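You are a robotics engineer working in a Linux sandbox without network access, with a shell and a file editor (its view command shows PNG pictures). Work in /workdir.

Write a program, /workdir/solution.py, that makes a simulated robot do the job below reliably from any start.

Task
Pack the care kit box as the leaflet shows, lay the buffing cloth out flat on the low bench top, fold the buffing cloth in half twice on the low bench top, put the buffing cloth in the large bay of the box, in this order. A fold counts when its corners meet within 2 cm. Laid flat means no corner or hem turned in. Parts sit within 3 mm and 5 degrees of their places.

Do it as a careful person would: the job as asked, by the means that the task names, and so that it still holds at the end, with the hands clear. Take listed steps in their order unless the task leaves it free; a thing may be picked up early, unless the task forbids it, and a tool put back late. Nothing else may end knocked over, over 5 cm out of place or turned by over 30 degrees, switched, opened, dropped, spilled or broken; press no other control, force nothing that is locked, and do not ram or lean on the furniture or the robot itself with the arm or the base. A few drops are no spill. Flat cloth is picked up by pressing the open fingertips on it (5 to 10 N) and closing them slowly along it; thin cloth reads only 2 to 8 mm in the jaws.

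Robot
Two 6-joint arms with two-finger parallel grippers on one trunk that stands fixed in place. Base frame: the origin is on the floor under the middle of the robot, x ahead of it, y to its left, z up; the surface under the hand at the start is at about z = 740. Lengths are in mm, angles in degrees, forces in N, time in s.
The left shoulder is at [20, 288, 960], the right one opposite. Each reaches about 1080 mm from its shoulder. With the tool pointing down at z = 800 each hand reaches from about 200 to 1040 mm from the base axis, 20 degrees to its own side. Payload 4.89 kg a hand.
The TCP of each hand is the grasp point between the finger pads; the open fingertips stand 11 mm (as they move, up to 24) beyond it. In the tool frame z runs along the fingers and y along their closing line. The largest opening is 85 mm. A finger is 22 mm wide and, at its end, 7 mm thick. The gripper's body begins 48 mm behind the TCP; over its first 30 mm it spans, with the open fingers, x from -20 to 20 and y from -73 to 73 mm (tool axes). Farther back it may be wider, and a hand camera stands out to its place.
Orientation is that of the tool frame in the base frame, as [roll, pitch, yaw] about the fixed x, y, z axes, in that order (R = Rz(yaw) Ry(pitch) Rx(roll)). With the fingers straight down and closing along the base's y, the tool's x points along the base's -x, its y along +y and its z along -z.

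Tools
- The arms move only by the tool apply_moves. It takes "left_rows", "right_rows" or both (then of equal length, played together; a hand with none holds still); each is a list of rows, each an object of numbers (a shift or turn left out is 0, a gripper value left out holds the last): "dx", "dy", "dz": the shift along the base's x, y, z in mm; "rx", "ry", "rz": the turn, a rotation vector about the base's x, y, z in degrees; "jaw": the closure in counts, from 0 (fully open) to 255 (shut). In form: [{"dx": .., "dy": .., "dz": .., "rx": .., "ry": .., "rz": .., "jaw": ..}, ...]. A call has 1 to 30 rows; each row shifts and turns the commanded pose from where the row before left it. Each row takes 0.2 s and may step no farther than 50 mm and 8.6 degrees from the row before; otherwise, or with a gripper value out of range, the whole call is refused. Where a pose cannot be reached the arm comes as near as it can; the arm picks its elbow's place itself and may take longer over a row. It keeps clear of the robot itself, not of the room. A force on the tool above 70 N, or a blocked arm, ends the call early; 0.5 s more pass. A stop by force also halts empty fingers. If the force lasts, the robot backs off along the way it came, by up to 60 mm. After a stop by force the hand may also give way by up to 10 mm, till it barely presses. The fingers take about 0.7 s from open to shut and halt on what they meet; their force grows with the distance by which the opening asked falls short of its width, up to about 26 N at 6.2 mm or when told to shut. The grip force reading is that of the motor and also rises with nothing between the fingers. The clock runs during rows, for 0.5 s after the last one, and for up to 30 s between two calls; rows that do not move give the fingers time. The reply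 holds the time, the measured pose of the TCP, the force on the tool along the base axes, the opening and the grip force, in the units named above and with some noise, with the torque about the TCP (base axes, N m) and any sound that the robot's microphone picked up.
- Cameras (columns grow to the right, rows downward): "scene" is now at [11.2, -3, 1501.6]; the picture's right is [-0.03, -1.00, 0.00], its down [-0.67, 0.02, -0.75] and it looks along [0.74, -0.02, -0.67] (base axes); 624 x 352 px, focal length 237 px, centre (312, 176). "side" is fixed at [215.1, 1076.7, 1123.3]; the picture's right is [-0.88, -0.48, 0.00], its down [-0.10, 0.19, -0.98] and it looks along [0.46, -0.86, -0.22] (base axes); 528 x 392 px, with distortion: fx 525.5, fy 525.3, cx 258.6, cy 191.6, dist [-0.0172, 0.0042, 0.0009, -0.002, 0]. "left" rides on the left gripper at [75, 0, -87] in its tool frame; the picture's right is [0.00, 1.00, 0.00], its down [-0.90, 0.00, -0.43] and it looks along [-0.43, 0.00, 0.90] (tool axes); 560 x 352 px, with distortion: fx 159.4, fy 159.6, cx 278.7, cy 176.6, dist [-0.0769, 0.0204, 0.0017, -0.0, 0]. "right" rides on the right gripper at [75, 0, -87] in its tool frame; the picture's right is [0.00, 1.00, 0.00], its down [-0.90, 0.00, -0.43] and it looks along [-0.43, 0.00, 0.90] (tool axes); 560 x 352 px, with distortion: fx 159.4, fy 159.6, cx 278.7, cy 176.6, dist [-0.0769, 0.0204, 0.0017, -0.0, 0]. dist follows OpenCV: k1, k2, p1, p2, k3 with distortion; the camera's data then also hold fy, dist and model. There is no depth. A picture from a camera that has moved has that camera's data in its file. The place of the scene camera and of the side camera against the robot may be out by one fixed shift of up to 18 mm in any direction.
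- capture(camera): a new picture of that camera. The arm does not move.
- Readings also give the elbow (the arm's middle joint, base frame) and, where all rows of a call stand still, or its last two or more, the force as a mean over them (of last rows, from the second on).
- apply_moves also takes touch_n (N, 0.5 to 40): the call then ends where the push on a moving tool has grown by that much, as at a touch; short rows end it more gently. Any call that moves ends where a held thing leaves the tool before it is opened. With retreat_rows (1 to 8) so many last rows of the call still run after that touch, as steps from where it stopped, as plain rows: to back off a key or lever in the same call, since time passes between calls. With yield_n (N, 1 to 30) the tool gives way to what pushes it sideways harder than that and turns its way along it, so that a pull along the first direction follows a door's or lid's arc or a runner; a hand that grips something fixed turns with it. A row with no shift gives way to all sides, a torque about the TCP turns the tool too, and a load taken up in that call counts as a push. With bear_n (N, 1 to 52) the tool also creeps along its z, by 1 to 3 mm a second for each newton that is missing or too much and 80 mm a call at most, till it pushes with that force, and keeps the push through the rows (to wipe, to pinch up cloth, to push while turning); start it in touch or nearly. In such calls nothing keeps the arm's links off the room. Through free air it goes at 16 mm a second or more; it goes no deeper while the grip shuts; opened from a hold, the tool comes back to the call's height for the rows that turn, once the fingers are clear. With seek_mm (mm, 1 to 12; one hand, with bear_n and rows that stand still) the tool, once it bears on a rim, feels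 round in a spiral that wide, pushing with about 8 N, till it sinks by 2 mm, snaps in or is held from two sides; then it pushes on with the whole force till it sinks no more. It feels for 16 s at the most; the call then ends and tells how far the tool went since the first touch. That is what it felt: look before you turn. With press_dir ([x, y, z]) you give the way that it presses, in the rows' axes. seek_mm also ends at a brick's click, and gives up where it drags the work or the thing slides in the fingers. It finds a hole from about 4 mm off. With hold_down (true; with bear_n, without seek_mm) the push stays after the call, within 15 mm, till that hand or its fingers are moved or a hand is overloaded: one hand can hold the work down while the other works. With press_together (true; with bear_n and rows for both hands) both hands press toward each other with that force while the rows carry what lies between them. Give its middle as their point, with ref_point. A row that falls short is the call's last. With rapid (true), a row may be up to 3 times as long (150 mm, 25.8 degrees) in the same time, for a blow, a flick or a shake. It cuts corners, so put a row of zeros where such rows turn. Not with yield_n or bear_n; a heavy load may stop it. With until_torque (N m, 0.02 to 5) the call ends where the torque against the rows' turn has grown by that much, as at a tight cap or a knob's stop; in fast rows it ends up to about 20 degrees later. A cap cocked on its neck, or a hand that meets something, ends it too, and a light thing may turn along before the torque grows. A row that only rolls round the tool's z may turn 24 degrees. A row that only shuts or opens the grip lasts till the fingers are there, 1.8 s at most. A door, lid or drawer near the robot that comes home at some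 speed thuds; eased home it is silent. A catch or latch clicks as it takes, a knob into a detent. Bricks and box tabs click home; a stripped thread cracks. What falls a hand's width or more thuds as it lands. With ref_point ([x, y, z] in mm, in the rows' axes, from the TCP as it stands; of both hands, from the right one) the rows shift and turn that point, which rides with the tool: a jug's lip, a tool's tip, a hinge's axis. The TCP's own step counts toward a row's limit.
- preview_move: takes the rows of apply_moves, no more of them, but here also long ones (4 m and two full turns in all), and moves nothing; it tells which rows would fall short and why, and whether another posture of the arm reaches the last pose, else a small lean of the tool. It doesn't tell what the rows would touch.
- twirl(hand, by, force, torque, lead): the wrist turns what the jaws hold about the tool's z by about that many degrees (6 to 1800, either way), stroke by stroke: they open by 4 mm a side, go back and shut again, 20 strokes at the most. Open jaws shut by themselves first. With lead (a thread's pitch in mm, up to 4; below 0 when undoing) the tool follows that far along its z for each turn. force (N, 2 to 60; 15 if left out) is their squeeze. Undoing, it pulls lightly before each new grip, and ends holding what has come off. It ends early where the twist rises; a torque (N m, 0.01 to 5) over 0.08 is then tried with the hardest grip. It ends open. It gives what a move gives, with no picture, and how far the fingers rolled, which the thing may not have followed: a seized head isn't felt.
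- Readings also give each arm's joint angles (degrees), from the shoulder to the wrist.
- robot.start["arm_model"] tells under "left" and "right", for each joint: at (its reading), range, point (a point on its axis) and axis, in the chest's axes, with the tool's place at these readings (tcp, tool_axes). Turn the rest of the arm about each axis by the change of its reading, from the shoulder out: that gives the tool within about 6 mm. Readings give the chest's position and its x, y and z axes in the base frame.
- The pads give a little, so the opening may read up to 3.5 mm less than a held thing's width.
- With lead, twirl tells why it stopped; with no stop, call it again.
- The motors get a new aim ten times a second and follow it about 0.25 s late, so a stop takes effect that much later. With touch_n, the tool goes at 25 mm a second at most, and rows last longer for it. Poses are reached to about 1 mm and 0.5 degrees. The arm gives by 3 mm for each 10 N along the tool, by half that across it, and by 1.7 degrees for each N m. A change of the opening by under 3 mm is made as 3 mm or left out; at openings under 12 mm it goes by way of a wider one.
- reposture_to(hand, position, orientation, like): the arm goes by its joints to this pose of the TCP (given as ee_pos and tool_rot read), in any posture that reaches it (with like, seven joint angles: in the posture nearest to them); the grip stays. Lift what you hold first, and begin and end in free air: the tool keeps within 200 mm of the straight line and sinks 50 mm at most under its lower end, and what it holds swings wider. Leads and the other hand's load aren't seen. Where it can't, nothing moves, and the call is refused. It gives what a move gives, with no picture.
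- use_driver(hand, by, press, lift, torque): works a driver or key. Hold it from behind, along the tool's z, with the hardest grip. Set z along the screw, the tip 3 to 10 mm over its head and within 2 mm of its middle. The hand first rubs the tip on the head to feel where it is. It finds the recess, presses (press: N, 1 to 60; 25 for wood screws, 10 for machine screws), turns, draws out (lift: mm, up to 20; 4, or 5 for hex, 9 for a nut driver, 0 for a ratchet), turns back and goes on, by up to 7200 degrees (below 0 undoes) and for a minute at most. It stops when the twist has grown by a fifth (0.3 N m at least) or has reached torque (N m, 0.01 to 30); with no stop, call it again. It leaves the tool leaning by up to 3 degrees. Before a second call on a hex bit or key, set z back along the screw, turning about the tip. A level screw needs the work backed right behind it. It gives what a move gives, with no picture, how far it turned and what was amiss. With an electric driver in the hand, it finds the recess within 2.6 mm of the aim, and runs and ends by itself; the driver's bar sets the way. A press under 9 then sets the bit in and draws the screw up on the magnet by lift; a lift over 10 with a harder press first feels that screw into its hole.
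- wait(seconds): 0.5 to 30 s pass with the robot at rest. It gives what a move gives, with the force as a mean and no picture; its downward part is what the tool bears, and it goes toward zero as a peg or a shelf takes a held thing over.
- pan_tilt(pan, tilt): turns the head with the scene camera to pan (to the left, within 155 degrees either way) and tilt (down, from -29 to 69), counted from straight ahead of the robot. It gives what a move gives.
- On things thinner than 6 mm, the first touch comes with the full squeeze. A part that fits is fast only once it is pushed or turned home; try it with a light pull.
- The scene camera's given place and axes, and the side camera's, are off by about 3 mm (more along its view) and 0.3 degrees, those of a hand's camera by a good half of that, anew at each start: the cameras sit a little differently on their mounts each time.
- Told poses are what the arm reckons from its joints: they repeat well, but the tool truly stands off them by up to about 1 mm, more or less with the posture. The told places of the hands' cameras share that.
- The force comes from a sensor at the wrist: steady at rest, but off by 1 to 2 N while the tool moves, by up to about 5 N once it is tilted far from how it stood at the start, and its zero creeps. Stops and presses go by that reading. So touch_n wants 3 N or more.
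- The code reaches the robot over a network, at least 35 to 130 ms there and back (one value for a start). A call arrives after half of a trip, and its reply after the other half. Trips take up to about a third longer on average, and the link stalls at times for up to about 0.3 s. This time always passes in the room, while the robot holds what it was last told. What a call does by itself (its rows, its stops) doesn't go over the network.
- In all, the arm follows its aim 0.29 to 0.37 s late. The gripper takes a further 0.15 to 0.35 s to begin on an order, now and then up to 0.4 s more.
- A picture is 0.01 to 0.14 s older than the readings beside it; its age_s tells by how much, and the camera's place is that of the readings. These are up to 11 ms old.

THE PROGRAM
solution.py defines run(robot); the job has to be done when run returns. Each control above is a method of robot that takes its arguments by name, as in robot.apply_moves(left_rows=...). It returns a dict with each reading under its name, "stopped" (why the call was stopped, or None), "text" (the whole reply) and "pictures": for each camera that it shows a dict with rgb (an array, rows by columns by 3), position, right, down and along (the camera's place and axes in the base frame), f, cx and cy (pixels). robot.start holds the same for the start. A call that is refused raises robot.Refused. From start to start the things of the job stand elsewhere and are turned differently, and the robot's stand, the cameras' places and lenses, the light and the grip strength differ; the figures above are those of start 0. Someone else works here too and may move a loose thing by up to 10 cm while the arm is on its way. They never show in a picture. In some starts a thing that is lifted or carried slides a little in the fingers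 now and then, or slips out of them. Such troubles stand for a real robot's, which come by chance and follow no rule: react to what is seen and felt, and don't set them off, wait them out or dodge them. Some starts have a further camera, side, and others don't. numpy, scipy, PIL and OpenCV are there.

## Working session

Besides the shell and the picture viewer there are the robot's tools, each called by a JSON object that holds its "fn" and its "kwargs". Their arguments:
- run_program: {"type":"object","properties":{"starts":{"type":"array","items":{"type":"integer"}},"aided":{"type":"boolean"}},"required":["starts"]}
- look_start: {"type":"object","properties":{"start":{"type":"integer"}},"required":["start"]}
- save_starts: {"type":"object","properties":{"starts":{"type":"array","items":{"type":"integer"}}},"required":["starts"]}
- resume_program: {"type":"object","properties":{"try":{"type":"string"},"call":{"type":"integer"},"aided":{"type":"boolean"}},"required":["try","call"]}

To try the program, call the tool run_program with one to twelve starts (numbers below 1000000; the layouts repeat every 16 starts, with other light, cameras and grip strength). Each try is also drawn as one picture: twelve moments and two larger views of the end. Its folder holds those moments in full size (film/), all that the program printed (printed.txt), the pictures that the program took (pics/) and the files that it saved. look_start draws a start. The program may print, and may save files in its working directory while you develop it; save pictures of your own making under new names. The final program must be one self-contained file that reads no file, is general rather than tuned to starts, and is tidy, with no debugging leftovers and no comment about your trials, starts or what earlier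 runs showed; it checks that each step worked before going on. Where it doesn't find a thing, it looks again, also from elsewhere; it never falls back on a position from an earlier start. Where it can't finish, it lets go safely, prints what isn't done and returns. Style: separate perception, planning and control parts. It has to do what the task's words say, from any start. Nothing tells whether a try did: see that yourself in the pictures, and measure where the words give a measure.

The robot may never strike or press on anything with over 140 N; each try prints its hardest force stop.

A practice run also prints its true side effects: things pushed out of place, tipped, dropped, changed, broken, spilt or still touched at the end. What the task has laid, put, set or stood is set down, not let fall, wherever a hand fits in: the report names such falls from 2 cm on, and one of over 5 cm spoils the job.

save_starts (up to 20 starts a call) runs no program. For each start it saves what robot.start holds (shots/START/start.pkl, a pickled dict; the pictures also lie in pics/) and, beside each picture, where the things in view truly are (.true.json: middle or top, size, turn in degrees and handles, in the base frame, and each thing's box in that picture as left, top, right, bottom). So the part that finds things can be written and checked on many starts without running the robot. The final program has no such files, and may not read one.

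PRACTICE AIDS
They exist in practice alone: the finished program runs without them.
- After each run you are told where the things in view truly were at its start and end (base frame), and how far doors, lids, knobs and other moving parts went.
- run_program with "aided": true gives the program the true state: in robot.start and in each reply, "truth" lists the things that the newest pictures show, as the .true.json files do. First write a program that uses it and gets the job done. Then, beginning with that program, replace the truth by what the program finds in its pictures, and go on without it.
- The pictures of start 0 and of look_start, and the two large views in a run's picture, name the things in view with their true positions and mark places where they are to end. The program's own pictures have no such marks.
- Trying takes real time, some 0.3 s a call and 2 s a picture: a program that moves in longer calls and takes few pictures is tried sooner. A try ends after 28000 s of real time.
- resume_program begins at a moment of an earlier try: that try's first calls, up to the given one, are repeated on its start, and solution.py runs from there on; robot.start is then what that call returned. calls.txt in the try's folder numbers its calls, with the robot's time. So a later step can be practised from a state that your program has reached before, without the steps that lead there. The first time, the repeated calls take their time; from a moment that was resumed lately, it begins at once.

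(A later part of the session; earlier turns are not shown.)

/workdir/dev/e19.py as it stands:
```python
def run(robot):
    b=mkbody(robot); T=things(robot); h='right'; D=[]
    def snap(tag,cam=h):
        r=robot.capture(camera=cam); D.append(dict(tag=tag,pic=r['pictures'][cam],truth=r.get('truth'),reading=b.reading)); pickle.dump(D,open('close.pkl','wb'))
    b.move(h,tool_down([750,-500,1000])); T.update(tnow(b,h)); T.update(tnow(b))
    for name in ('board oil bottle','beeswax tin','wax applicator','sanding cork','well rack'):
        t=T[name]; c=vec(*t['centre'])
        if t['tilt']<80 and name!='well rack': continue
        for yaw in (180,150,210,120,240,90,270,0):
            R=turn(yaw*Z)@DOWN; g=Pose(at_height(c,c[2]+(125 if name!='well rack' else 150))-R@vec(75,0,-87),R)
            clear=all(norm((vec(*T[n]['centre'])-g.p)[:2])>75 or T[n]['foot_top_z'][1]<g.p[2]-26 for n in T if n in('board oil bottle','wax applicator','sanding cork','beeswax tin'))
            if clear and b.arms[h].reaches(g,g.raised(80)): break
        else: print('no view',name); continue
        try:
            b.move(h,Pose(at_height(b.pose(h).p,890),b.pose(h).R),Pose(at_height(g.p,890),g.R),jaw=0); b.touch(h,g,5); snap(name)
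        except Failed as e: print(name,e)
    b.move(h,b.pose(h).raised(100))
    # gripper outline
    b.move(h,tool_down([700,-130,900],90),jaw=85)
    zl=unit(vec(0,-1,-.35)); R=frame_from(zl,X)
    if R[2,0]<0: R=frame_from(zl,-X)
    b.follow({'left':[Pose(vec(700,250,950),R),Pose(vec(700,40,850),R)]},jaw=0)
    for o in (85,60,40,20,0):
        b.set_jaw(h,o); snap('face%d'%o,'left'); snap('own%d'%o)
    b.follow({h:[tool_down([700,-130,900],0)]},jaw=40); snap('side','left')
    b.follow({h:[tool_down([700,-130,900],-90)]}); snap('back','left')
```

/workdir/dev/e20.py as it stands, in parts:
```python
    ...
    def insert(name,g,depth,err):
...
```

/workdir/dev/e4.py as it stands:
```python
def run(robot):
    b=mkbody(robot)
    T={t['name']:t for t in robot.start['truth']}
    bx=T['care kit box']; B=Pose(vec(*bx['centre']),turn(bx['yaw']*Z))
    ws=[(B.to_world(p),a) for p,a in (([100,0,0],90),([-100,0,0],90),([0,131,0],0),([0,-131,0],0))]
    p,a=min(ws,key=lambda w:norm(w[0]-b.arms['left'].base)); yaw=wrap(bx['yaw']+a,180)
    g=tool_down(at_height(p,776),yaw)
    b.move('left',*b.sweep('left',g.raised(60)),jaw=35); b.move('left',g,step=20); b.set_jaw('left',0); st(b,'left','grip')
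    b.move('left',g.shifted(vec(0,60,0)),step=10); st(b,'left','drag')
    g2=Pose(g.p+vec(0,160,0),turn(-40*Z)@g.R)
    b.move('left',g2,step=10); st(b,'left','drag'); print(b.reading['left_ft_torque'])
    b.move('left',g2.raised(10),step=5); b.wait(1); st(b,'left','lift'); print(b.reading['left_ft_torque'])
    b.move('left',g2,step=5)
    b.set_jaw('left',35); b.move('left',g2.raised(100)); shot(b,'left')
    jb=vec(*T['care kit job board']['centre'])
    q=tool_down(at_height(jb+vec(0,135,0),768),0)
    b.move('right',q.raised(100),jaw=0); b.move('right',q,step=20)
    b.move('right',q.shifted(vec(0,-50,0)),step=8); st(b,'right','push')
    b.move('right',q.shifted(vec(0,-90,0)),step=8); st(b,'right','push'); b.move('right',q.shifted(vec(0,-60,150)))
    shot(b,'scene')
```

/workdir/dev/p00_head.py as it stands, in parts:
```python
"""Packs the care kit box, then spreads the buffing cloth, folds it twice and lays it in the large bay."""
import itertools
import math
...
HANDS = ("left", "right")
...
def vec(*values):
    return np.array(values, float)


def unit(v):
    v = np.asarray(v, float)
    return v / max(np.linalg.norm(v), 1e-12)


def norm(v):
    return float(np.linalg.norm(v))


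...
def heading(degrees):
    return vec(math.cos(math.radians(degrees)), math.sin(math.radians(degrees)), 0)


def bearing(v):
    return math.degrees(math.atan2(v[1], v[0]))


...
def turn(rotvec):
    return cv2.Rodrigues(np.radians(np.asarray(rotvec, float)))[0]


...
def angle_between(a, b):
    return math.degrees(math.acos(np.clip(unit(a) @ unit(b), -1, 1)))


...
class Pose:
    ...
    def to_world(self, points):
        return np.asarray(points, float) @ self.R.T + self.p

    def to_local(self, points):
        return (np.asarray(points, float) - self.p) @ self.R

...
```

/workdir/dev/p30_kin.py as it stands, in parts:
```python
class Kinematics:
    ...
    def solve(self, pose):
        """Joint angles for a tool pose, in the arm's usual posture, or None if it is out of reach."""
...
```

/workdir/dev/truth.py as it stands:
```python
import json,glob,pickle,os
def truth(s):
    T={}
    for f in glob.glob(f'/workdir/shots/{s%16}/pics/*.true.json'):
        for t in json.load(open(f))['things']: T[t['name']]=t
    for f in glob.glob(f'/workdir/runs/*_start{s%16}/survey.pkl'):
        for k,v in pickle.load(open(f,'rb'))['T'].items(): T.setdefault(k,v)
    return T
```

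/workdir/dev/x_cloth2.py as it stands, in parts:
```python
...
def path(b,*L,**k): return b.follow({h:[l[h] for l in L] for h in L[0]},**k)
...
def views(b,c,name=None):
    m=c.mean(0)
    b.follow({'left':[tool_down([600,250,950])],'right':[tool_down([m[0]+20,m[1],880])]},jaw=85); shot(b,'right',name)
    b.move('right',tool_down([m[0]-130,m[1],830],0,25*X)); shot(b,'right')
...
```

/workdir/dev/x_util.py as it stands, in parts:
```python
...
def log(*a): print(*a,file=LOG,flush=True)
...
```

View /workdir/pics/b.png

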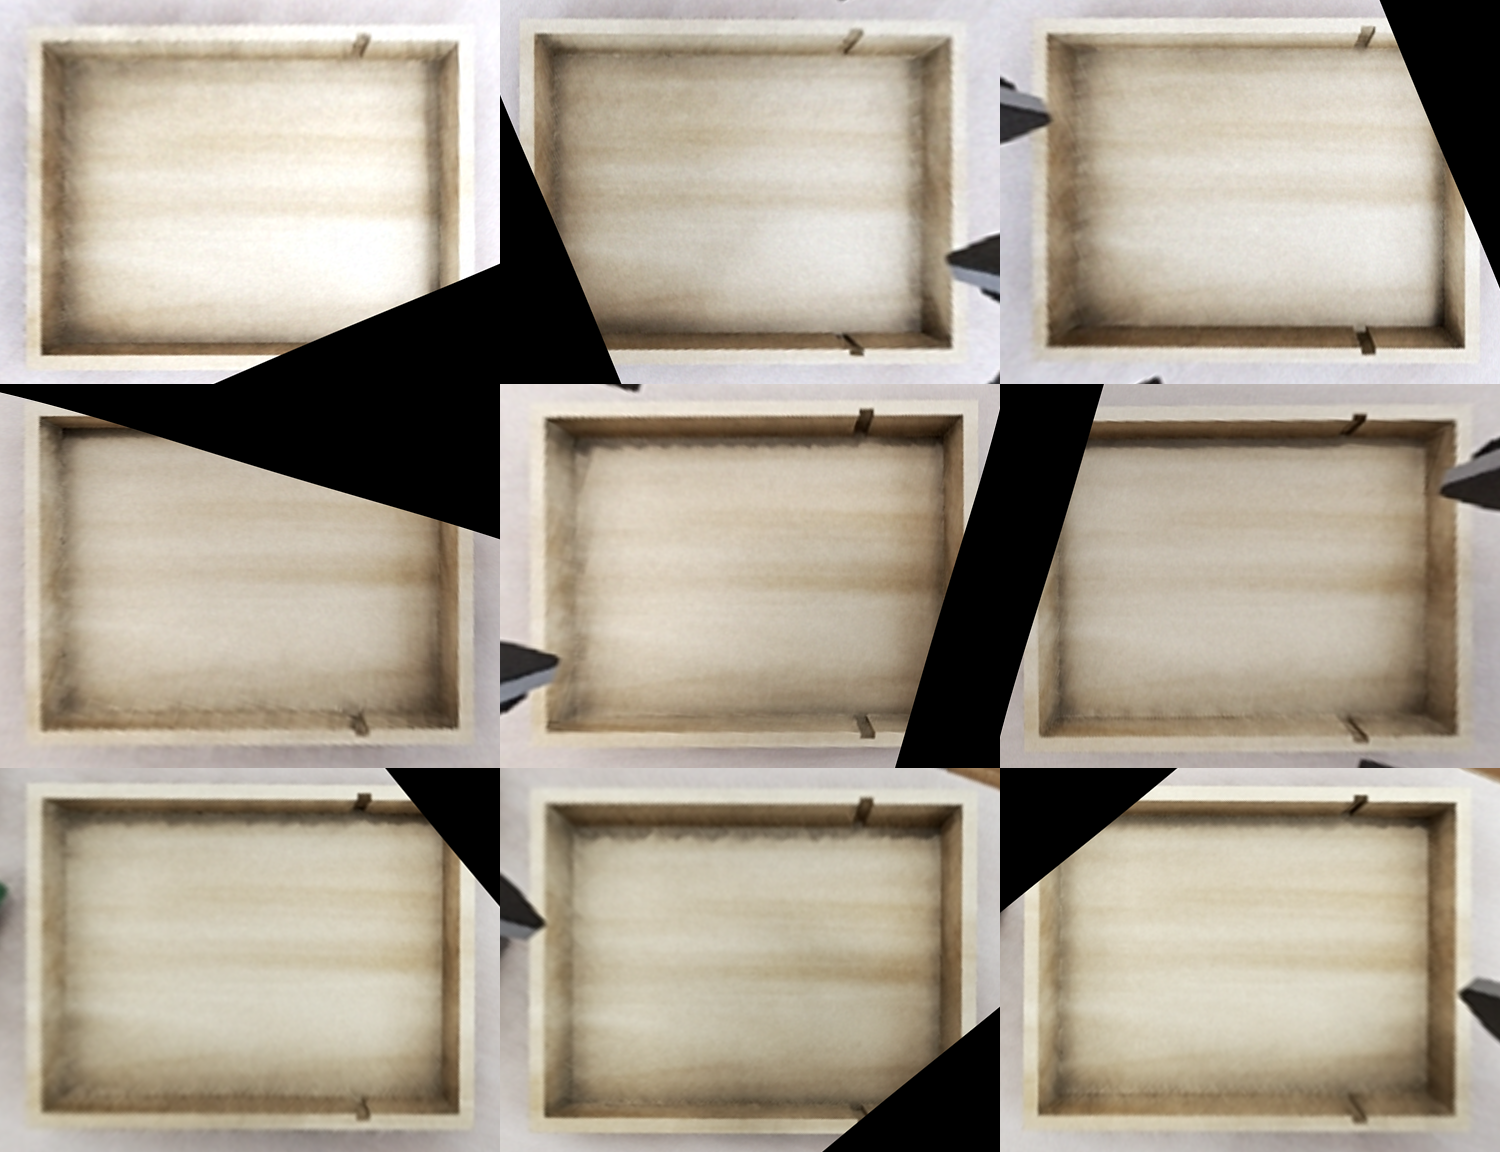

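```bash
cd /workdir; cat > dev/p05_shapes.py <<'E'


# ======================================================================================
# The things of the job: their shapes and colours, about their middles, z up
# ======================================================================================
BENCH_Z = 740.0


def block_distance(points, half):
    q = np.abs(points) - half
    return np.linalg.norm(np.maximum(q, 0), axis=-1) + np.minimum(q.max(axis=-1), 0)


def spaced(low, high, step):
    """The middles of equal pieces, about step long, of a range."""
    count = max(round((high - low) / step), 1)
    return low + (np.arange(count) + 0.5) * (high - low) / count


def line_pieces(a, b, step=9.0):
    """A straight edge cut into pieces of three points each."""
    shares = spaced(0, 1, step / norm(b - a))
    return a + (shares[:, None] + vec(-1, 0, 1) / (3 * len(shares)))[..., None] * (b - a)


def ring_pieces(centre, radius):
    angles = spaced(0, 2 * np.pi, min(6 / radius, 0.5))
    angles = angles[:, None] + vec(-1, 0, 1) * 2 * np.pi / (3 * len(angles))
    return centre + radius * np.stack([np.cos(angles), np.sin(angles), 0 * angles], axis=-1)


def outline_pieces(half, z):
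    corners = [vec(sx * half[0], sy * half[1], z) for sx, sy in ((1, 1), (-1, 1), (-1, -1), (1, -1))]
    return [line_pieces(a + 2 * unit(b - a), b - 2 * unit(b - a)) for a, b in zip(corners, np.roll(corners, 1, axis=0))]


class Shape:
    """A solid with points all over its surface (skin), their normals and the names of their colours."""
    GRAIN = 4.0

    def __init__(self, name, size, patches):
        self.name, self.size = name, vec(*size)
        self.skin, self.normals, self.colours = (np.array(column) for column in zip(*patches))
        self.height = self.size[2]


class Slab(Shape):
    """A block, perhaps with a bay (size) or round wells (x, radius) sunk into its top."""

    def __init__(self, name, size, colour, depth=0.0, bay=None, wells=(), lining=None):
        self.half, self.depth, self.bay, self.wells = vec(*size) / 2, depth, bay, wells
        patches = []
        for axis, sign in itertools.product(range(3), (1, -1)):
            spans = [[sign * h] if i == axis else spaced(-h, h, self.GRAIN) for i, h in enumerate(self.half)]
            points = np.array(list(itertools.product(*spans)))
            open_top = self.hollow_distance(points) < 0
            patches += [(p, sign * np.eye(3)[axis], lining if hollow else colour) for p, hollow in zip(points, open_top)]
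        super().__init__(name, size, patches)
        top = self.half[2]
        pieces = outline_pieces(self.half, top) + outline_pieces(self.half, -top)
        pieces += [ring_pieces(vec(x, 0, top), radius) for x, radius in wells]
        if bay:
            pieces += outline_pieces(vec(*bay) / 2, top)
        else:
            corners = [self.half * vec(sx, sy, 0) for sx in (1, -1) for sy in (1, -1)]
            pieces += [line_pieces(c - 0.85 * top * Z, c + 0.85 * top * Z) for c in corners]
        self.pieces = np.concatenate(pieces)

    def hollow_distance(self, points):
        sideways = np.full(points.shape[:-1], np.inf)
        if self.bay:
            sideways = block_distance(points[..., :2], vec(*self.bay) / 2)
        for x, radius in self.wells:
            sideways = np.minimum(sideways, np.hypot(points[..., 0] - x, points[..., 1]) - radius)
        return np.maximum(sideways, self.half[2] - self.depth - points[..., 2])

    def distance(self, points):
        return np.maximum(block_distance(points, self.half), -self.hollow_distance(points))

    def edges(self, eye):
        return self.pieces


class Turned(Shape):
    """A round part, given from its foot up by bands: (height at the band's top, radius there, colour)."""

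    def __init__(self, name, bands, lid):
        height = bands[-1][0]
        self.levels = vec(0, *[band[0] for band in bands]) - height / 2
        self.radii = vec(bands[0][1], *[band[1] for band in bands])
        self.radius = self.radii.max()
        colours = [band[2] for band in bands]
        around = lambda radius: [heading(a) for a in spaced(0, 360, math.degrees(self.GRAIN / radius))]
        patches = []
        for z in spaced(-height / 2, height / 2, self.GRAIN):
            band, radius = np.searchsorted(self.levels, z) - 1, self.radius_at(z)
            slope = np.diff(self.radii)[band] / np.diff(self.levels)[band]
            patches += [(radius * d + z * Z, unit(d - slope * Z), colours[band]) for d in around(radius)]
        for end, sign, colour in ((0, -1, colours[0]), (-1, 1, lid)):
            for radius in spaced(0, self.radii[end], self.GRAIN):
                patches += [(radius * d + self.levels[end] * Z, sign * Z, colour) for d in around(radius)]
        super().__init__(name, (2 * self.radius, 2 * self.radius, height), patches)
        marked = [i for i, pair in enumerate(zip([None] + colours, colours + [None])) if pair[0] != pair[1]]
        self.rings = np.concatenate([ring_pieces(self.levels[i] * Z, self.radii[i]) for i in marked])

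    def radius_at(self, z):
        return np.interp(z, self.levels, self.radii)

    def distance(self, points):
        z = points[..., 2]
        return np.maximum(np.hypot(points[..., 0], points[..., 1]) - self.radius_at(z), np.abs(z) - self.height / 2)

    def edges(self, eye):
        """The rings between its colours, and its outline as seen from the eye."""
        pieces = [self.rings]
        for (z0, z1), (r0, r1) in zip(itertools.pairwise(self.levels), itertools.pairwise(self.radii)):
            cosine = (r0 + (r1 - r0) * (eye[2] - z0) / (z1 - z0)) / max(norm(eye[:2]), 1e-6)
            if abs(cosine) < 0.9 and z1 - z0 > 4:
                for side in (1, -1):
                    d = heading(bearing(eye) + side * math.degrees(math.acos(cosine)))
                    pieces.append(line_pieces(r0 * d + z0 * Z, r1 * d + z1 * Z, 6))
        return np.concatenate(pieces)


BOTTLE = Turned("bottle", [(18, 18, "amber"), (20.7, 18, "green"), (48.8, 18, "white"), (57, 18, "green"),
                           (61.5, 18, "amber"), (74.5, 9.6, "amber"), (90, 9.6, "black")], "black")
TIN = Turned("tin", [(7.8, 20, "metal"), (10, 20, "yellow"), (26.5, 20, "white"), (31.7, 20, "yellow"),
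                     (40, 20, "metal")], "lid")
APPLICATOR = Turned("applicator", [(8.5, 16, "white"), (17.5, 16, "beech"), (24.5, 8, "beech"), (29.5, 8, "beech"),
                                   (37, 13, "beech"), (51, 13, "beech"), (54, 10, "beech")], "beech")
CORK = Turned("cork", [(6, 13, "tan"), (49, 13, "red"), (55, 13, "tan")], "tan")
WELLS = {BOTTLE: -68.5, TIN: -18.3, APPLICATOR: 29.8, CORK: 72.3}       # along the rack, in the leaflet's order
PLAY = 0.5
RACK = Slab("rack", (189, 52, 36), "walnut", 30, wells=[(x, part.radius + PLAY) for part, x in WELLS.items()], lining="well")
DIVIDER = Slab("divider", (197, 8, 26), "cherry")
BOX = Slab("box", (208, 270, 32), "rim", 26, bay=(190, 252), lining="birch")
BOARD = Slab("job board", (220, 310, 9), "slate")
PARTS = (DIVIDER, RACK, *WELLS)
SLOTS_Y, SMALL_BAY_Y, LARGE_BAY_Y = 68.0, 99.0, -31.0                   # along the box


def fingertip(opening):
    """How far the fingertips stand beyond the TCP."""
    return float(np.interp(opening, (0, 20, 40, 56, 65, 85), (24, 23.8, 22.4, 19.7, 17.5, 11)))


def gripper_distance(points, opening, with_camera=True):
    """Distance of points (tool frame) from the gripper."""
    x, y, z = np.abs(points[..., 0]), np.abs(points[..., 1]), points[..., 2]
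    tip, pad = fingertip(opening), opening / 2
    outer = np.interp(z, (-62, tip - 46, tip - 38, tip - 7, tip - 5), (62 + opening / 8, pad + 31, pad + 13, pad + 13, pad + 7))
    inner = np.interp(z, (-49, -48, tip - 45), (-50, max(pad - 14, 0), pad))
    thick = np.interp(z, (-95, -75, tip - 58, tip - 50, tip - 37), (40, 22, 20, 14, 11))
    distance = np.max([x - thick, 0.8 * (y - outer), inner - y, z - tip], axis=0)
    if with_camera:
        distance = np.minimum(distance, block_distance(points - vec(62, 0, -103), vec(36, 24, 24)))
    return distance
E
cat > dev/p10_view.py <<'E'


# ======================================================================================
# Perception: pictures
# ======================================================================================
class View:
    """A picture with its camera. A hand's camera also knows which pixels its own gripper hides."""

    def __init__(self, picture, mount=None, tool=None, opening=0.0):
        self.rgb = np.asarray(picture["rgb"], np.float32)
        self.focal = vec(picture["f"], picture.get("fy", picture["f"]))
        self.centre = vec(picture["cx"], picture["cy"])
        self.lens = vec(*picture.get("dist", np.zeros(5)))
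        axes = np.column_stack([picture["right"], picture["down"], picture["along"]])
        self.told = Pose(vec(*picture["position"]), Rotation.from_matrix(axes).as_matrix())
        self.remount(mount or Pose(np.zeros(3), np.eye(3)))
        self.size = np.array(self.rgb.shape[1::-1])
        self.clear = np.ones(self.rgb.shape[:2], bool) if tool is None else self._beside_gripper(tool, opening)
        self.cache = {}

    def remount(self, mount):
        """Takes over how the camera truly sits, against its told place."""
        self.camera = self.told @ mount

    def project(self, points):
        """Pixels (column, row) of points; far outside the picture for those that the lens can't take in."""
        local = self.camera.to_local(points)
        x, y = (local[..., i] / np.maximum(local[..., 2], 1e-3) for i in (0, 1))
        x, y = np.clip(x, -3, 3), np.clip(y, -3, 3)
        k1, k2, p1, p2, k3 = self.lens
        r2 = x * x + y * y
        gain = 1 + r2 * (k1 + r2 * (k2 + r2 * k3))
        bent = np.stack([x * gain + 2 * p1 * x * y + p2 * (r2 + 2 * x * x), y * gain + p1 * (r2 + 2 * y * y) + 2 * p2 * x * y], axis=-1)
        return np.where((r2 < 4.5)[..., None], bent * self.focal + self.centre, -1e3)

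    def rays(self, pixels):
        pixels = np.asarray(pixels, float)
        matrix = np.array([[self.focal[0], 0, self.centre[0]], [0, self.focal[1], self.centre[1]], [0, 0, 1]])
        flat = cv2.undistortPointsIter(pixels.reshape(-1, 1, 2), matrix, self.lens, None, None, (cv2.TERM_CRITERIA_COUNT, 20, 0))
        return (np.c_[flat[:, 0], np.ones(len(flat))] @ self.camera.R.T).reshape(*pixels.shape[:-1], 3)

    def on_level(self, pixels, z):
        rays = self.rays(pixels)
        return self.camera.p + rays * (z - self.camera.p[2]) / np.minimum(rays[..., 2:], -1e-3)

    def _beside_gripper(self, tool, opening):
        grid = np.stack(np.meshgrid(np.arange(0, self.size[0], 4), np.arange(0, self.size[1], 4)), axis=-1) + 1.5
        eye, rays = tool.to_local(self.camera.p), self.rays(grid) @ tool.R
        hidden = np.zeros(grid.shape[:2], bool)
        for x in (38, 28, 20, 14, 10, 5, 0, -5, -10):
            points = eye + rays * (x - eye[0]) / np.minimum(rays[..., :1], -1e-3)
            hidden |= gripper_distance(points, opening, with_camera=False) < 2.5
        return cv2.resize(hidden.astype(np.uint8), tuple(self.size), interpolation=cv2.INTER_NEAREST) == 0

    def lookup(self, image, pixels, outside=0):
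        """The image's values at the nearest pixels."""
        nearest = np.rint(pixels).astype(int)
        inside = ((nearest >= 0) & (nearest < self.size)).all(axis=-1)
        column, row = np.moveaxis(np.clip(nearest, 0, self.size - 1), -1, 0)
        return np.where(inside.reshape(inside.shape + (1,) * (image.ndim - 2)), image[row, column], outside)

    def sample(self, image, pixels):
        """The image's values between the pixels, for a two-dimensional array of them."""
        return cv2.remap(image, pixels.astype(np.float32), None, cv2.INTER_CUBIC, borderMode=cv2.BORDER_REPLICATE)

    def sees(self, points):
        return self.lookup(self.clear, self.project(points), False)

    @functools.cached_property
    def white(self):
        """The colour of the bench top, which is the commonest light colour at its level."""
        grid = np.stack(np.meshgrid(np.arange(680, 1100, 8), np.arange(-800, 420, 8), [BENCH_Z]), axis=-1).reshape(-1, 3)
        grid = grid[self.sees(grid)]
        colours = self.lookup(self.rgb, self.project(grid)) if len(grid) > 50 else self.rgb[self.clear]
        light = colours.min(axis=1)
        low, high = np.percentile(light, (60, 90))
        return np.median(colours[(light >= low) & (light <= high)], axis=0)

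    @functools.cached_property
    def tones(self):
        """Each pixel's colour against the bench's: lightness, redness and blueness, as logarithms."""
        red, green, blue = np.moveaxis(np.log(cv2.GaussianBlur(self.rgb, (0, 0), 0.6) / self.white + 0.08), -1, 0)
        return np.stack([(red + green + blue) / 3, red - green, blue - green], axis=-1).astype(np.float32)
E
sed -i 's/^import itertools/import functools\nimport itertools/' dev/p00_head.py
cat > dev/lib.py <<'E'
import glob,pickle,sys,os,json
sys.path.insert(0,'/workdir/dev')
for f in sorted(glob.glob('/workdir/dev/p[0-9]*.py')): exec(compile(open(f).read(),f,'exec'),globals())
from top import grid
from truth import truth
NAMES={'box divider':DIVIDER,'well rack':RACK,'board oil bottle':BOTTLE,'beeswax tin':TIN,'wax applicator':APPLICATOR,'sanding cork':CORK,'care kit box':BOX,'care kit job board':BOARD}
def rpose(r,h): return Pose(vec(*r[h+'_ee_pos']),Rotation.from_euler('xyz',r[h+'_tool_rot'],degrees=True).as_matrix())
def mkview(e,mount=None):
    h=e.get('cam','right'); return View(e['pic'],mount,rpose(e['reading'],h),e['reading'][h+'_opening'])
def tpose(t):
    c=vec(*t['centre'])
    if 'job board' in t['name']: c[2]=744.5
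    return Pose(c,turn(t['yaw']*Z)@turn(-t['tilt']*X))
def survey(s):
    d=pickle.load(open(f'/workdir/runs/008_start{s}/survey.pkl','rb')); return d['D'],d['T']
SV=(1,2,3,4,5,8,10,11)
def crop(v,c,r=40,k=4,draw=()):
    u=np.rint(v.project(c)).astype(int); im=cv2.copyMakeBorder(v.rgb[...,::-1].astype('u1'),2*r,2*r,2*r,2*r,0); u=np.clip(u,-r,v.size+r-1)
    im=cv2.resize(im[u[1]+r:u[1]+3*r,u[0]+r:u[0]+3*r],None,fx=k,fy=k,interpolation=cv2.INTER_CUBIC)
    for pts,col in draw:
        for q in np.reshape(pts,(-1,2)): cv2.circle(im,tuple(np.rint(((q-u+r+.5)*k-.5)*8).astype(int).tolist()),6,col,-1,cv2.LINE_AA,3)
    return im
E
cat > /tmp/v.py <<'E'
exec(open('/workdir/dev/lib.py').read())
S={}
ims=[]
for s in SV:
    D,T=survey(s); V=[mkview(e) for e in D if e['cam'] in HANDS]
    print(s,[v.white.astype(int).tolist() for v in V[1:16:3]])
    W={NAMES[k]:tpose(t) for k,t in T.items() if k in NAMES}
    if s in (1,5):
        for v in (V[1],V[10]):
            im=v.rgb[...,::-1].astype('u1').copy(); im[~v.clear]=im[~v.clear]//2+np.array([0,0,90],'u1'); ims.append(im)
    for k,t in T.items():
        if k not in NAMES or t['tilt'] not in (0,90,95): continue
        sh=NAMES[k]; P=W[sh]; pts=P.to_world(sh.skin); nr=sh.normals@P.R.T
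        for v in V:
            d=v.camera.p-pts; dist=np.linalg.norm(d,axis=1); d/=dist[:,None]
            ok=v.sees(pts)&((d*nr).sum(1)>.5)&(dist<380)&(np.arange(len(pts))%(1+len(pts)//1500)==0)
            for o,Q in W.items():
                if o is not sh and ok.any(): ok[ok]=(o.distance(Q.to_local(pts[ok,None]+d[ok,None]*np.arange(2,120,5)[:,None])).min(1)>1)
            f=v.lookup(v.tones,v.project(pts[ok]))
            for c in set(sh.colours[ok]): S.setdefault(c,{}).setdefault(s,[]).append(f[sh.colours[ok]==c])
for c,d in S.items():
    a=np.concatenate([np.concatenate(x) for x in d.values()]); q=np.percentile(a,(16,50,84),axis=0)
    print('%-7s'%c,len(a),q[1].round(2),((q[2]-q[0])/2).round(2),'|',' '.join('%.2f/%.2f/%.2f'%tuple(np.median(np.concatenate(x),0)) for x in d.values()))
cv2.imwrite('/workdir/pics/b.png',grid(ims,2))
E
time python3 /tmp/v.py
```

```text
1 [[225, 218, 218], [230, 223, 220], [220, 212, 210], [216, 209, 208], [216, 208, 206]]
2 [[189, 187, 189], [195, 192, 196], [205, 202, 205], [185, 182, 184], [189, 186, 188]]
3 [[199, 184, 178], [222, 207, 201], [205, 190, 184], [196, 182, 176], [208, 194, 187]]
4 [[208, 203, 209], [210, 205, 208], [199, 193, 197], [214, 208, 215], [204, 199, 202]]
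5 [[253, 250, 243], [251, 244, 233], [254, 252, 244], [251, 245, 238], [249, 241, 235]]
8 [[235, 213, 204], [222, 203, 192], [208, 189, 179], [223, 203, 194], [223, 202, 194]]
10 [[223, 217, 215], [210, 205, 203], [204, 199, 196], [200, 194, 191], [199, 194, 192]]
11 [[193, 188, 186], [220, 214, 211], [209, 201, 192], [203, 197, 193], [211, 205, 203]]
birch   13225 [-0.04  0.03 -0.1 ] [0.23 0.04 0.06] | -0.05/0.03/-0.10 -0.02/0.03/-0.09 -0.06/0.04/-0.11 -0.02/0.03/-0.09 -0.06/0.03/-0.10 -0.06/0.03/-0.11 -0.03/0.03/-0.11 -0.02/0.03/-0.11
rim     2299 [ 0.04  0.01 -0.05] [0.22 0.05 0.08] | 0.04/0.01/-0.05 0.05/0.01/-0.04 0.02/0.01/-0.05 0.05/0.01/-0.05 0.04/0.01/-0.05 0.05/0.01/-0.06 0.06/0.01/-0.04 0.01/0.02/-0.08
cherry  3220 [-0.25  0.23 -0.2 ] [0.18 0.06 0.04] | -0.28/0.23/-0.19 -0.20/0.23/-0.21 -0.25/0.23/-0.18 -0.27/0.22/-0.20 -0.30/0.23/-0.22
well    7610 [-1.28  0.19 -0.08] [0.51 0.08 0.06] | -1.34/0.18/-0.06 -1.28/0.19/-0.07 -1.23/0.16/-0.03 -1.25/0.19/-0.07 -1.29/0.21/-0.09 -1.33/0.21/-0.11 -1.29/0.19/-0.09
walnut  12000 [-0.58  0.19 -0.1 ] [0.2  0.04 0.04] | -0.63/0.19/-0.10 -0.52/0.19/-0.09 -0.48/0.17/-0.06 -0.61/0.20/-0.10 -0.56/0.20/-0.11 -0.65/0.20/-0.12 -0.66/0.20/-0.11
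black   1927 [-1.17 -0.01  0.05] [0.57 0.13 0.17] | -1.41/-0.02/0.06 -0.55/0.34/-0.63 -1.33/-0.02/0.06 -1.39/-0.03/0.09 -1.22/-0.03/0.06 -1.25/-0.02/0.06 -1.22/-0.02/0.04 -1.03/-0.00/0.02
amber   4617 [-0.62  0.31 -0.59] [0.42 0.14 0.27] | -0.75/0.32/-0.66 -0.35/0.03/-0.01 -0.70/0.37/-0.67 -0.70/0.32/-0.63 -0.68/0.35/-0.64 -0.74/0.33/-0.69 -0.72/0.34/-0.64 -0.46/0.28/-0.56
white   4906 [-0.11 -0.04 -0.01] [0.35 0.04 0.07] | 0.01/-0.04/0.00 -0.44/-0.03/-0.13 -0.40/-0.02/-0.04 -0.10/-0.05/0.00 -0.35/0.00/-0.03 0.03/-0.04/0.01 -0.22/-0.02/-0.04 0.05/-0.04/0.01
green   1300 [-0.61 -0.07 -0.22] [0.52 0.24 0.24] | -0.76/-0.21/-0.29 -0.03/-0.03/0.01 -1.02/-0.06/-0.46 -0.65/-0.10/-0.33 -1.16/-0.11/-0.42 -1.07/-0.28/-0.41 -1.02/-0.09/-0.44 -0.35/-0.14/-0.18
metal   2080 [-0.44  0.01  0.02] [0.31 0.05 0.05] | -0.34/0.00/0.02 -0.73/-0.05/0.03 -0.96/-0.05/0.00 -0.46/0.03/0.02 -0.89/-0.05/-0.01
yellow  652 [-0.17  0.01 -0.21] [0.39 0.04 0.2 ] | 0.01/-0.00/-0.19 -0.63/0.01/-0.12 -0.79/0.06/-0.25 -0.12/0.02/-0.22 -0.65/0.03/-0.27
beech   5661 [-0.51  0.33 -0.25] [0.3  0.1  0.08] | -0.55/0.33/-0.26 -0.43/0.30/-0.24 -0.56/0.35/-0.25 -0.48/0.32/-0.24 -0.53/0.34/-0.25 -0.57/0.35/-0.27 -0.49/0.32/-0.27 -0.47/0.28/-0.18
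tan     3398 [-0.31  0.16 -0.23] [0.32 0.08 0.06] | -0.47/0.19/-0.21 -0.18/0.11/-0.22 -0.45/0.19/-0.22 -0.16/0.11/-0.21 -0.24/0.14/-0.23 -0.31/0.16/-0.26 -0.50/0.21/-0.22 -0.58/0.20/-0.24
red     3622 [-0.91  0.65 -0.11] [0.22 0.05 0.04] | -0.81/0.65/-0.11 -1.08/0.65/-0.08 -0.72/0.65/-0.11 -0.94/0.62/-0.06 -1.08/0.63/-0.08 -1.11/0.67/-0.10 -0.86/0.66/-0.12 -0.85/0.65/-0.12
slate   39445 [-0.66 -0.08  0.02] [0.19 0.02 0.02] | -0.69/-0.08/0.03 -0.60/-0.08/0.03 -0.70/-0.07/0.02 -0.61/-0.09/0.05 -0.69/-0.06/0.02 -0.66/-0.07/0.02 -0.64/-0.08/0.01 -0.69/-0.08/0.02
lid     3031 [-0.1  -0.06  0.07] [0.18 0.01 0.02] | -0.12/-0.06/0.07 -0.08/-0.07/0.07 -0.13/-0.06/0.06
real	0m5.284s
user	0m5.097s
sys	0m0.329s
```

View /workdir/pics/b.png

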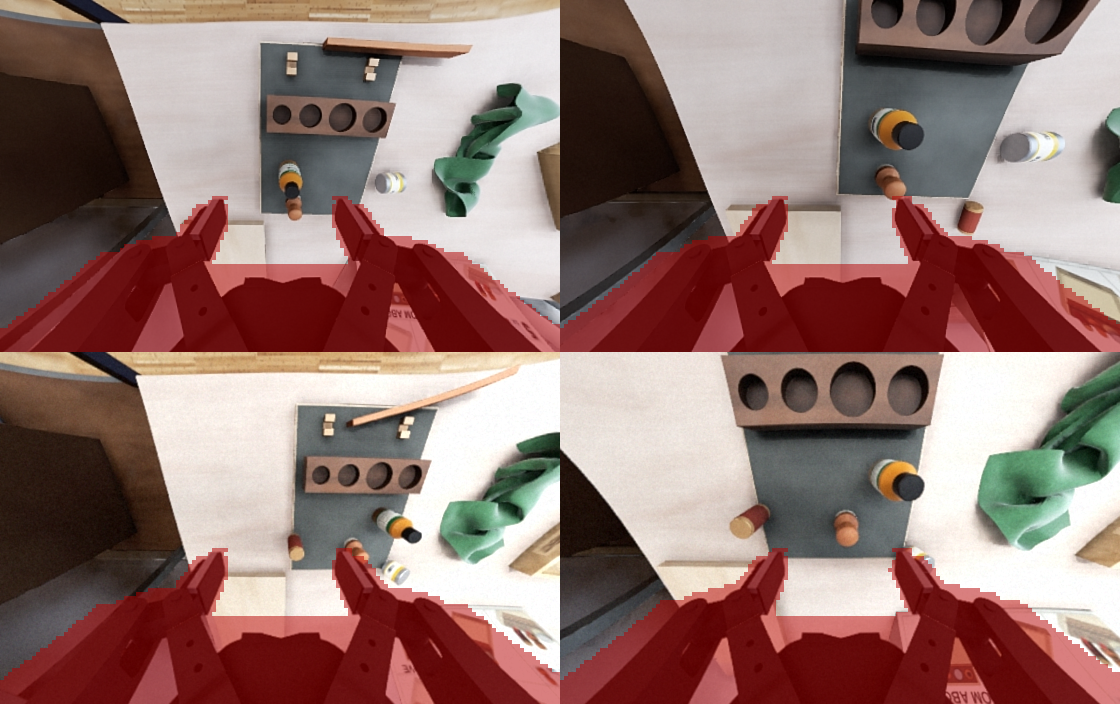

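```bash
cd /workdir; cat > dev/p12_find.py <<'E'


# ======================================================================================
# Perception: finding a rigid thing by its colours
# ======================================================================================
PALETTE = {     # tone (see View.tones) and its spread
    "amber": ((-0.65, 0.33, -0.64), (0.3, 0.1, 0.14)),
    "green": ((-0.85, -0.25, -0.3), (0.35, 0.2, 0.2)),
    "white": ((-0.1, -0.03, 0.0), (0.3, 0.04, 0.06)),
    "black": ((-1.4, -0.02, 0.05), (0.35, 0.06, 0.08)),
    "yellow": ((-0.3, 0.02, -0.3), (0.35, 0.05, 0.16)),
    "metal": ((-0.45, -0.02, 0.04), (0.35, 0.04, 0.04)),
    "lid": ((-0.15, -0.06, 0.07), (0.25, 0.02, 0.03)),
    "beech": ((-0.5, 0.34, -0.26), (0.3, 0.06, 0.05)),
    "tan": ((-0.3, 0.16, -0.24), (0.3, 0.07, 0.06)),
    "red": ((-0.92, 0.65, -0.1), (0.3, 0.08, 0.06)),
    "cherry": ((-0.3, 0.25, -0.21), (0.3, 0.06, 0.04)),
    "walnut": ((-0.65, 0.2, -0.1), (0.35, 0.05, 0.04)),
    "well": ((-1.3, 0.19, -0.07), (0.45, 0.08, 0.06)),
    "rim": ((0.02, 0.015, -0.06), (0.12, 0.025, 0.035)),
    "birch": ((-0.1, 0.04, -0.12), (0.22, 0.04, 0.07)),
    "slate": ((-0.68, -0.08, 0.025), (0.22, 0.025, 0.03)),
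}


def likeness(view, colour):
    """For each pixel, how much likelier its tone is for this colour than for the picture at large (logarithm)."""
    if "commonness" not in view.cache:
        cell, low = vec(0.15, 0.025, 0.025), vec(-2.6, -1.0, -1.2)
        index = np.clip(((view.tones - low) / cell).astype(int), 0, (22, 79, 63))
        counts = np.zeros((23, 80, 64))
        np.add.at(counts, tuple(index[view.clear].T), 1 / view.clear.sum() / cell.prod())
        view.cache["commonness"] = ndimage.gaussian_filter(counts, 1.0)[tuple(np.moveaxis(index, -1, 0))] + 0.15
    if colour not in view.cache:
        tone, spread = map(np.array, PALETTE[colour])
        density = (1 + (((view.tones - tone) / spread) ** 2).sum(axis=-1) / 8) ** -5.5 / (14 * spread.prod())
        ratio = np.log(0.15 + np.minimum(density / view.cache["commonness"], 12))
        view.cache[colour] = np.where(view.clear, ratio, 0).astype(np.float32)
    return view.cache[colour]


def colour_scores(shape, views, positions, rotations, samples):
    """How well the views bear out each of these poses, and the share of the surface that they show."""
    picked = np.random.default_rng(0).permutation(len(shape.skin))[:samples]
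    points = positions[:, None] + shape.skin[picked] @ rotations.transpose(0, 2, 1)
    normals = shape.normals[picked] @ rotations.transpose(0, 2, 1)
    scores, shown = np.zeros(len(positions)), np.zeros(len(positions))
    for view in views:
        sight = view.camera.p - points
        facing = np.maximum((sight * normals).sum(axis=-1) / np.linalg.norm(sight, axis=-1), 0)
        pixels = view.project(points)
        shown += (facing * view.lookup(view.clear, pixels)).sum(axis=1)
        for colour in set(shape.colours[picked]):
            of_it = shape.colours[picked] == colour
            scores += (facing[:, of_it] * view.lookup(likeness(view, colour), pixels[:, of_it])).sum(axis=1)
    return scores / len(picked), shown / len(picked)


def lowest_z(shape, positions, rotations):
    """The height of the lowest point, for one pose or many."""
    up = np.abs(rotations[..., 2, :])
    if isinstance(shape, Slab):
        return positions[..., 2] - up @ shape.half
    return positions[..., 2] - up[..., 2] * shape.height / 2 - np.hypot(up[..., 0], up[..., 1]) * shape.radius


def resting_ways(shape):
    """Rotations in which a thing may rest, roughly."""
    if isinstance(shape, Turned):
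        return np.array([np.eye(3), turn(180 * X)] + [turn(yaw * Z) @ turn(90 * X) for yaw in range(0, 360, 24)])
    rolls = (0, 90) if shape in PARTS else (0,)
    return np.array([turn(yaw * Z) @ turn(roll * X) for roll in rolls for yaw in range(0, 360 if shape is RACK else 180, 6)])


def likely_spots(shape, views, region, count):
    """The spots on the bench, within region (low and high corner), at which the views show the thing's colours."""
    (x0, y0), (x1, y1) = region
    step = 6 if shape in PARTS else 14
    grid = np.stack(np.meshgrid(np.arange(x0, x1, step), np.arange(y0, y1, step), [0.0], indexing="ij"), axis=-1)[:, :, 0]
    best = np.full(grid.shape[:2], -np.inf)
    for height in (0.5, 0.8):
        total = np.zeros(grid.shape[:2])
        for view in views:
            image = np.max([likeness(view, colour) for colour in set(shape.colours) - {"white"}], axis=0)
            total += view.lookup(image, view.project(grid + (BENCH_Z + 5 + height * shape.height) * Z))
        best = np.maximum(best, ndimage.gaussian_filter(total, shape.size[1] / 4 / step))
    return grid.reshape(-1, 3)[np.argsort(-best, axis=None)[:count]]


def climb(shape, views, positions, rotations, judge):
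    """Improves each pose by random trials in ever smaller steps."""
    random, trials, count = np.random.default_rng(1), 40, len(positions)
    lever = np.maximum(np.roll(shape.size, 1), np.roll(shape.size, 2)) / 2
    for step in (5, 4, 3, 2.2, 1.6, 1.1, 0.8, 0.5):
        change = random.normal(size=(count, trials, 6)) * step * (random.random((count, trials, 6)) < 0.6)
        change[:, 0] = 0
        if shape not in PARTS:
            change[..., 2:5] = 0
        turns = Rotation.from_rotvec((change[..., 3:] / lever).reshape(-1, 3)).as_matrix().reshape(count, trials, 3, 3)
        moved, turned = positions[:, None] + change[..., :3], rotations[:, None] @ turns
        scores = judge(moved.reshape(-1, 3), turned.reshape(-1, 3, 3), 300).reshape(count, trials)
        best = np.arange(count), scores.argmax(axis=1)
        positions, rotations = moved[best], turned[best]
    return positions, rotations


def search(shape, views, region, others=()):
    """The pose of a thing within region that fits the views' colours best and keeps out of the others (shape, pose)."""
    def judge(positions, rotations, samples):
        gap = lowest_z(shape, positions, rotations) - BENCH_Z
        penalty = 0.02 * (np.maximum(-2 - gap, 0) + np.maximum(gap - 16, 0))
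        for other, pose in others:
            penalty += 0.05 * np.maximum(shape.size.min() / 3 - other.distance(pose.to_local(positions)), 0)
        return colour_scores(shape, views, positions, rotations, samples)[0] - len(views) * penalty

    spots, ways = likely_spots(shape, views, region, 250), resting_ways(shape)
    rest = BENCH_Z + (4 if shape in PARTS else 0) - lowest_z(shape, np.zeros(3), ways)
    positions = (spots[:, None] + rest[:, None] * Z).reshape(-1, 3)
    rotations = np.tile(ways, (len(spots), 1, 1))
    scores = np.concatenate([judge(positions[i:i + 3000], rotations[i:i + 3000], 70) for i in range(0, len(positions), 3000)])
    leaders = []
    for _ in range(10):
        leaders.append(scores.argmax())
        alike = np.einsum("kij,ij->k", rotations, rotations[leaders[-1]]) > 2.5
        scores[alike & (np.linalg.norm(positions - positions[leaders[-1]], axis=1) < 15)] = -np.inf
    positions, rotations = climb(shape, views, positions[leaders], rotations[leaders], judge)
    best = judge(positions, rotations, 1500).argmax()
    return Pose(positions[best], rotations[best])


def colour_match(shape, views, pose):
    """The mean likeness of the surface that the views show: over 0 where the thing is there, down to -1.9."""
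    score, shown = colour_scores(shape, views, pose.p[None], pose.R[None], 1500)
    return float(score[0] / shown[0]) if shown[0] > 0.04 else -2.0
E
cat > dev/p14_fit.py <<'E'


# ======================================================================================
# Perception: fitting a rigid thing's edges to the pictures
# ======================================================================================
@dataclass
class Fit:
    pose: Pose
    support: float      # share of the edges in view that the pictures bear out
    count: int          # pieces of edge that they bear out


def unhidden(view, points, solids):
    """Which points none of the solids (shape, pose) hides from the camera."""
    sight = view.camera.p - points
    sight /= np.linalg.norm(sight, axis=-1, keepdims=True)
    along = points[:, None] + sight[:, None] * np.r_[1.5, 3, np.arange(6, 130, 5)][:, None]
    free = np.ones(len(points), bool)
    for number, (shape, pose) in enumerate(solids):
        free &= shape.distance(pose.to_local(along)).min(axis=1) > (2.0 if number else -0.25)
    return free


def edge_offsets(view, pixels, normals, reach):
    """For pieces of edge: how far along its normal the picture's edge lies (pixels), and how strong that is."""
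    steps = np.arange(-reach - 3, reach + 3.1, 0.5)
    lines = pixels[:, :, None] + steps[:, None] * normals[:, None, None]
    profile = view.sample(view.rgb, lines.reshape(-1, len(steps), 2)).reshape(*lines.shape[:3], 3).mean(axis=1)
    slope = ndimage.gaussian_filter1d(profile, 1.2, axis=1, order=1) * 2
    grey = slope.mean(axis=-1)
    strength = np.sqrt(grey ** 2 + 2 * ((slope - grey[..., None]) ** 2).sum(axis=-1))
    left, middle, right = strength[:, :-2], strength[:, 1:-1], strength[:, 2:]
    peaks = (middle > left) & (middle >= right) & (np.abs(steps[1:-1]) <= reach)
    merit = np.where(peaks, np.sqrt(middle) * np.exp(-(steps[1:-1] / reach) ** 2), 0)
    best = np.arange(len(pixels)), merit.argmax(axis=1)
    between = 0.5 * (left[best] - right[best]) / np.minimum(left[best] - 2 * middle[best] + right[best], -1e-6)
    return steps[1:-1][best[1]] + 0.5 * np.clip(between, -1, 1), np.where(merit[best] > 0, middle[best], 0)


def edge_equations(view, shape, pose, others, reach):
    """Offsets of the thing's edges in a view, their weights, and their rates of change with a small
    shift and turn of the thing (six columns, base axes) and of the camera (six more, its own axes)."""
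    pieces = pose.to_world(shape.edges(pose.to_local(view.camera.p)))
    pieces = pieces[view.sees(pieces).all(axis=1)]
    pieces = pieces[unhidden(view, pieces[:, 1], [(shape, pose), *others])]
    pixels = view.project(pieces)
    along = pixels[:, 2] - pixels[:, 0]
    length = np.linalg.norm(along, axis=1)
    usable = (length > 1.0) & ((pixels[:, 1] > 4) & (pixels[:, 1] < view.size - 5)).all(axis=1)
    if not usable.any():
        return np.zeros(0), np.zeros(0), np.zeros((0, 12))
    points, pixels, normals = pieces[usable, 1], pixels[usable], (along[usable] / length[usable, None])[:, ::-1] * (1, -1)
    offsets, strength = edge_offsets(view, pixels, normals, reach)
    rate = ((view.project(points[:, None] + 0.1 * np.eye(3)) - pixels[:, 1:2]) * normals[:, None]).sum(axis=-1) / 0.1
    of_camera = -np.stack([rate, np.cross(points - view.camera.p, rate)], axis=1) @ view.camera.R
    rates = np.hstack([rate, np.cross(points - pose.p, rate), of_camera.reshape(-1, 6)])
    return offsets, strength ** 2 / (strength ** 2 + 16), rates


def fit_edges(shape, views, guess, slack=(5, 5, 5, 10, 10, 10), others=(), reach=4.0, calibrate=False):
    """Moves a guessed pose till the thing's edges lie on those in the views. Slack tells how far off the guess may be
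    (mm along and degrees about the base's axes). With calibrate the views' camera mount is fitted too."""
    spread = vec(*slack, 2, 2, 2, 0.3, 0.3, 0.3) * np.tile(np.repeat((1, math.pi / 180), 3), 2)
    size = 12 if calibrate else 6
    change, pose = np.zeros(12), guess
    for now in np.maximum(reach * 0.72 ** np.arange(8), 1.5):
        offsets, weights, rates = map(np.concatenate, zip(*(edge_equations(v, shape, pose, others, now) for v in views)))
        step = np.zeros(size)
        for _ in range(4):
            robust = weights / (1 + ((offsets - rates[:, :size] @ step) / (0.22 * now)) ** 2) ** 2 / 0.5 ** 2
            weighted = rates[:, :size].T * robust
            prior = spread[:size] ** -2.0
            step = np.linalg.solve(weighted @ rates[:, :size] + np.diag(prior), weighted @ offsets - prior * change[:size])
        change[:size] += step
        pose = Pose(guess.p + change[:3], turn(np.degrees(change[3:6])) @ guess.R)
        if calibrate:
            for view in views:
                view.remount(Pose(change[6:9].copy(), turn(np.degrees(change[9:]))))
    borne = (np.abs(offsets) < 0.8) & (weights > 0.4)
    return Fit(pose, float(borne.sum() / max(len(borne), 1)), int(borne.sum()))
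E
cat > dev/t_find.py <<'E'
exec(open('/workdir/dev/lib.py').read())
import time
ims=[]
for s in map(int,sys.argv[1:]):
    D,T=survey(s); V=[mkview(e) for e in D if e['tag']=='rsurvey']; others=[]
    for k in ('care kit job board','well rack','board oil bottle','box divider','sanding cork','beeswax tin','wax applicator'):
        sh=NAMES[k]; t0=time.time(); P=search(sh,V,((615,-780),(1100,-260)),others); t1=time.time()
        f=fit_edges(sh,V,P,others=others,reach=2.5); t=T[k]
        if sh is not BOARD: others.append((sh,f.pose))
        print(s,'%-10s'%sh.name,(P.p-tpose(t).p).round(1),(f.pose.p-tpose(t).p).round(1),'tilt %.0f %.0f (%d)'%(angle_between(P.R[:,2],Z),angle_between(f.pose.R[:,2],Z),t['tilt']),'yaw %.1f (%d)'%(bearing(f.pose.R[:,0]),t['yaw']) if isinstance(sh,Slab) else '','col %.2f sup %.2f %d'%(colour_match(sh,V,f.pose),f.support,f.count),'%.1fs %.1fs'%(t1-t0,time.time()-t1))
E
python3 dev/t_find.py 1 2 4 5
```

```text
1 job board  [18.8 -0.2  0. ] [17.9 -0.3  0.5] tilt 0 1 (0) yaw 91.9 (-92) col 0.74 sup 0.31 130 1.1s 0.0s
1 rack       [-1.3 -1.1 -0.5] [-1.1 -0.8 -0.6] tilt 6 0 (0) yaw -92.1 (-92) col 1.66 sup 0.98 365 2.2s 0.0s
1 bottle     [-1.4  0.  -1.1] [-1.3 -0.2 -0.6] tilt 2 1 (0)  col 1.37 sup 0.83 278 0.9s 0.1s
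1 divider    [-6.1  2.3 -8. ] [-7.7  3.3 -8.5] tilt 17 17 (0) yaw 87.7 (-92) col 1.97 sup 0.96 133 1.4s 0.0s
1 cork       [-1.7 -1.3 -0.5] [-1.2 -0.6 -0.8] tilt 90 89 (90)  col 1.90 sup 0.92 135 0.9s 0.0s
1 tin        [-1.9 -1.6  0.8] [-1.2 -0.5 -0.2] tilt 87 88 (90)  col 0.92 sup 0.84 239 0.9s 0.1s
1 applicator [-1.6 -0.4 -1.9] [-2.3  0.9  0.9] tilt 6 3 (0)  col 1.50 sup 0.66 88 0.9s 0.0s
2 job board  [-3.3 -9.5  0. ] [-3.5 -7.8 -1.7] tilt 0 1 (0) yaw 90.0 (-90) col 1.16 sup 0.60 249 1.1s 0.1s
2 rack       [-0.9 -3.4 -2.6] [-1.6 -4.5 -2.6] tilt 9 8 (5) yaw -88.4 (-91) col 1.17 sup 0.34 125 2.0s 0.0s
2 bottle     [-305.   383.3   42.5] [-305.   383.3   42.5] tilt 172 172 (90)  col -2.00 sup 0.00 0 0.9s 0.0s
2 divider    [-3.4  2.  -3.1] [-3.6  2.2 -6.2] tilt 102 106 (102) yaw 105.9 (107) col 0.97 sup 0.73 92 1.5s 0.0s
2 cork       [ 0.6 -4.5 -1.6] [ 0.  -4.7 -1.5] tilt 1 1 (0)  col 1.65 sup 0.85 168 0.9s 0.0s
2 tin        [ 0.  -4.5 -4.9] [ 0.1 -4.4 -2.8] tilt 3 1 (0)  col 1.84 sup 0.82 214 1.0s 0.1s
2 applicator [ 1.3 -3.2 -7.1] [-0.7 -4.9 -2.4] tilt 5 3 (0)  col 1.38 sup 0.74 109 1.0s 0.0s
4 job board  [-7.3  5.7  0. ] [-5.2  3.8 -0.2] tilt 0 0 (0) yaw 90.0 (-90) col 0.86 sup 0.65 268 1.1s 0.0s
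4 rack       [-2.6  1.6 -2.7] [-2.6  0.9 -1.7] tilt 6 5 (0) yaw 89.5 (90) col 1.46 sup 0.87 301 2.1s 0.0s
4 bottle     [-1.6  0.3 -1.7] [-1.4  0.4 -1.4] tilt 2 1 (0)  col 1.30 sup 0.86 301 0.9s 0.1s
4 divider    [-3.6  7.7 -2.8] [-2.6  6.6 -0.1] tilt 92 81 (102) yaw 100.9 (-78) col 1.22 sup 0.73 99 1.4s 0.0s
4 cork       [-1.8  0.3 -1.9] [-1.4  0.4 -1.2] tilt 2 0 (0)  col 1.65 sup 0.91 163 0.9s 0.0s
4 tin        [-0.8 -1.1 -1.4] [-1.5 -0.4 -0.5] tilt 25 24 (23)  col 1.43 sup 0.73 252 0.9s 0.1s
4 applicator [-0.2  1.2 -5.7] [-0.8  0.7 -2.5] tilt 1 1 (0)  col 1.43 sup 0.68 95 0.9s 0.0s
5 job board  [-23.4  -1.7   0. ] [-23.   -1.2  -1.1] tilt 0 2 (0) yaw 91.2 (-90) col 0.42 sup 0.40 163 1.0s 0.0s
5 rack       [-1.7 -1.1 -1.8] [-1.6 -0.7 -0.8] tilt 2 0 (0) yaw -90.0 (-90) col 1.68 sup 0.95 414 2.1s 0.1s
5 bottle     [-3.9 -1.2 -1.5] [-2.1 -0.  -0.7] tilt 6 1 (0)  col 0.88 sup 0.75 265 0.9s 0.1s
5 divider    [-1.9 -0.7 -4.2] [-2.1 -0.3 -1.3] tilt 5 1 (0) yaw 105.5 (-75) col 1.22 sup 0.96 135 1.3s 0.0s
5 cork       [-1.5 -0.6  0.3] [-1.6 -0.5 -0. ] tilt 0 1 (0)  col 1.63 sup 0.93 180 0.8s 0.0s
5 tin        [-1.9 -2.9 -1. ] [-1.9 -0.3 -1.2] tilt 154 156 (23)  col 0.58 sup 0.73 227 0.8s 0.1s
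5 applicator [-0.8 -0.4 -1.8] [-1.6 -0.4 -0.8] tilt 2 0 (0)  col 1.46 sup 0.64 82 0.9s 0.0s
```

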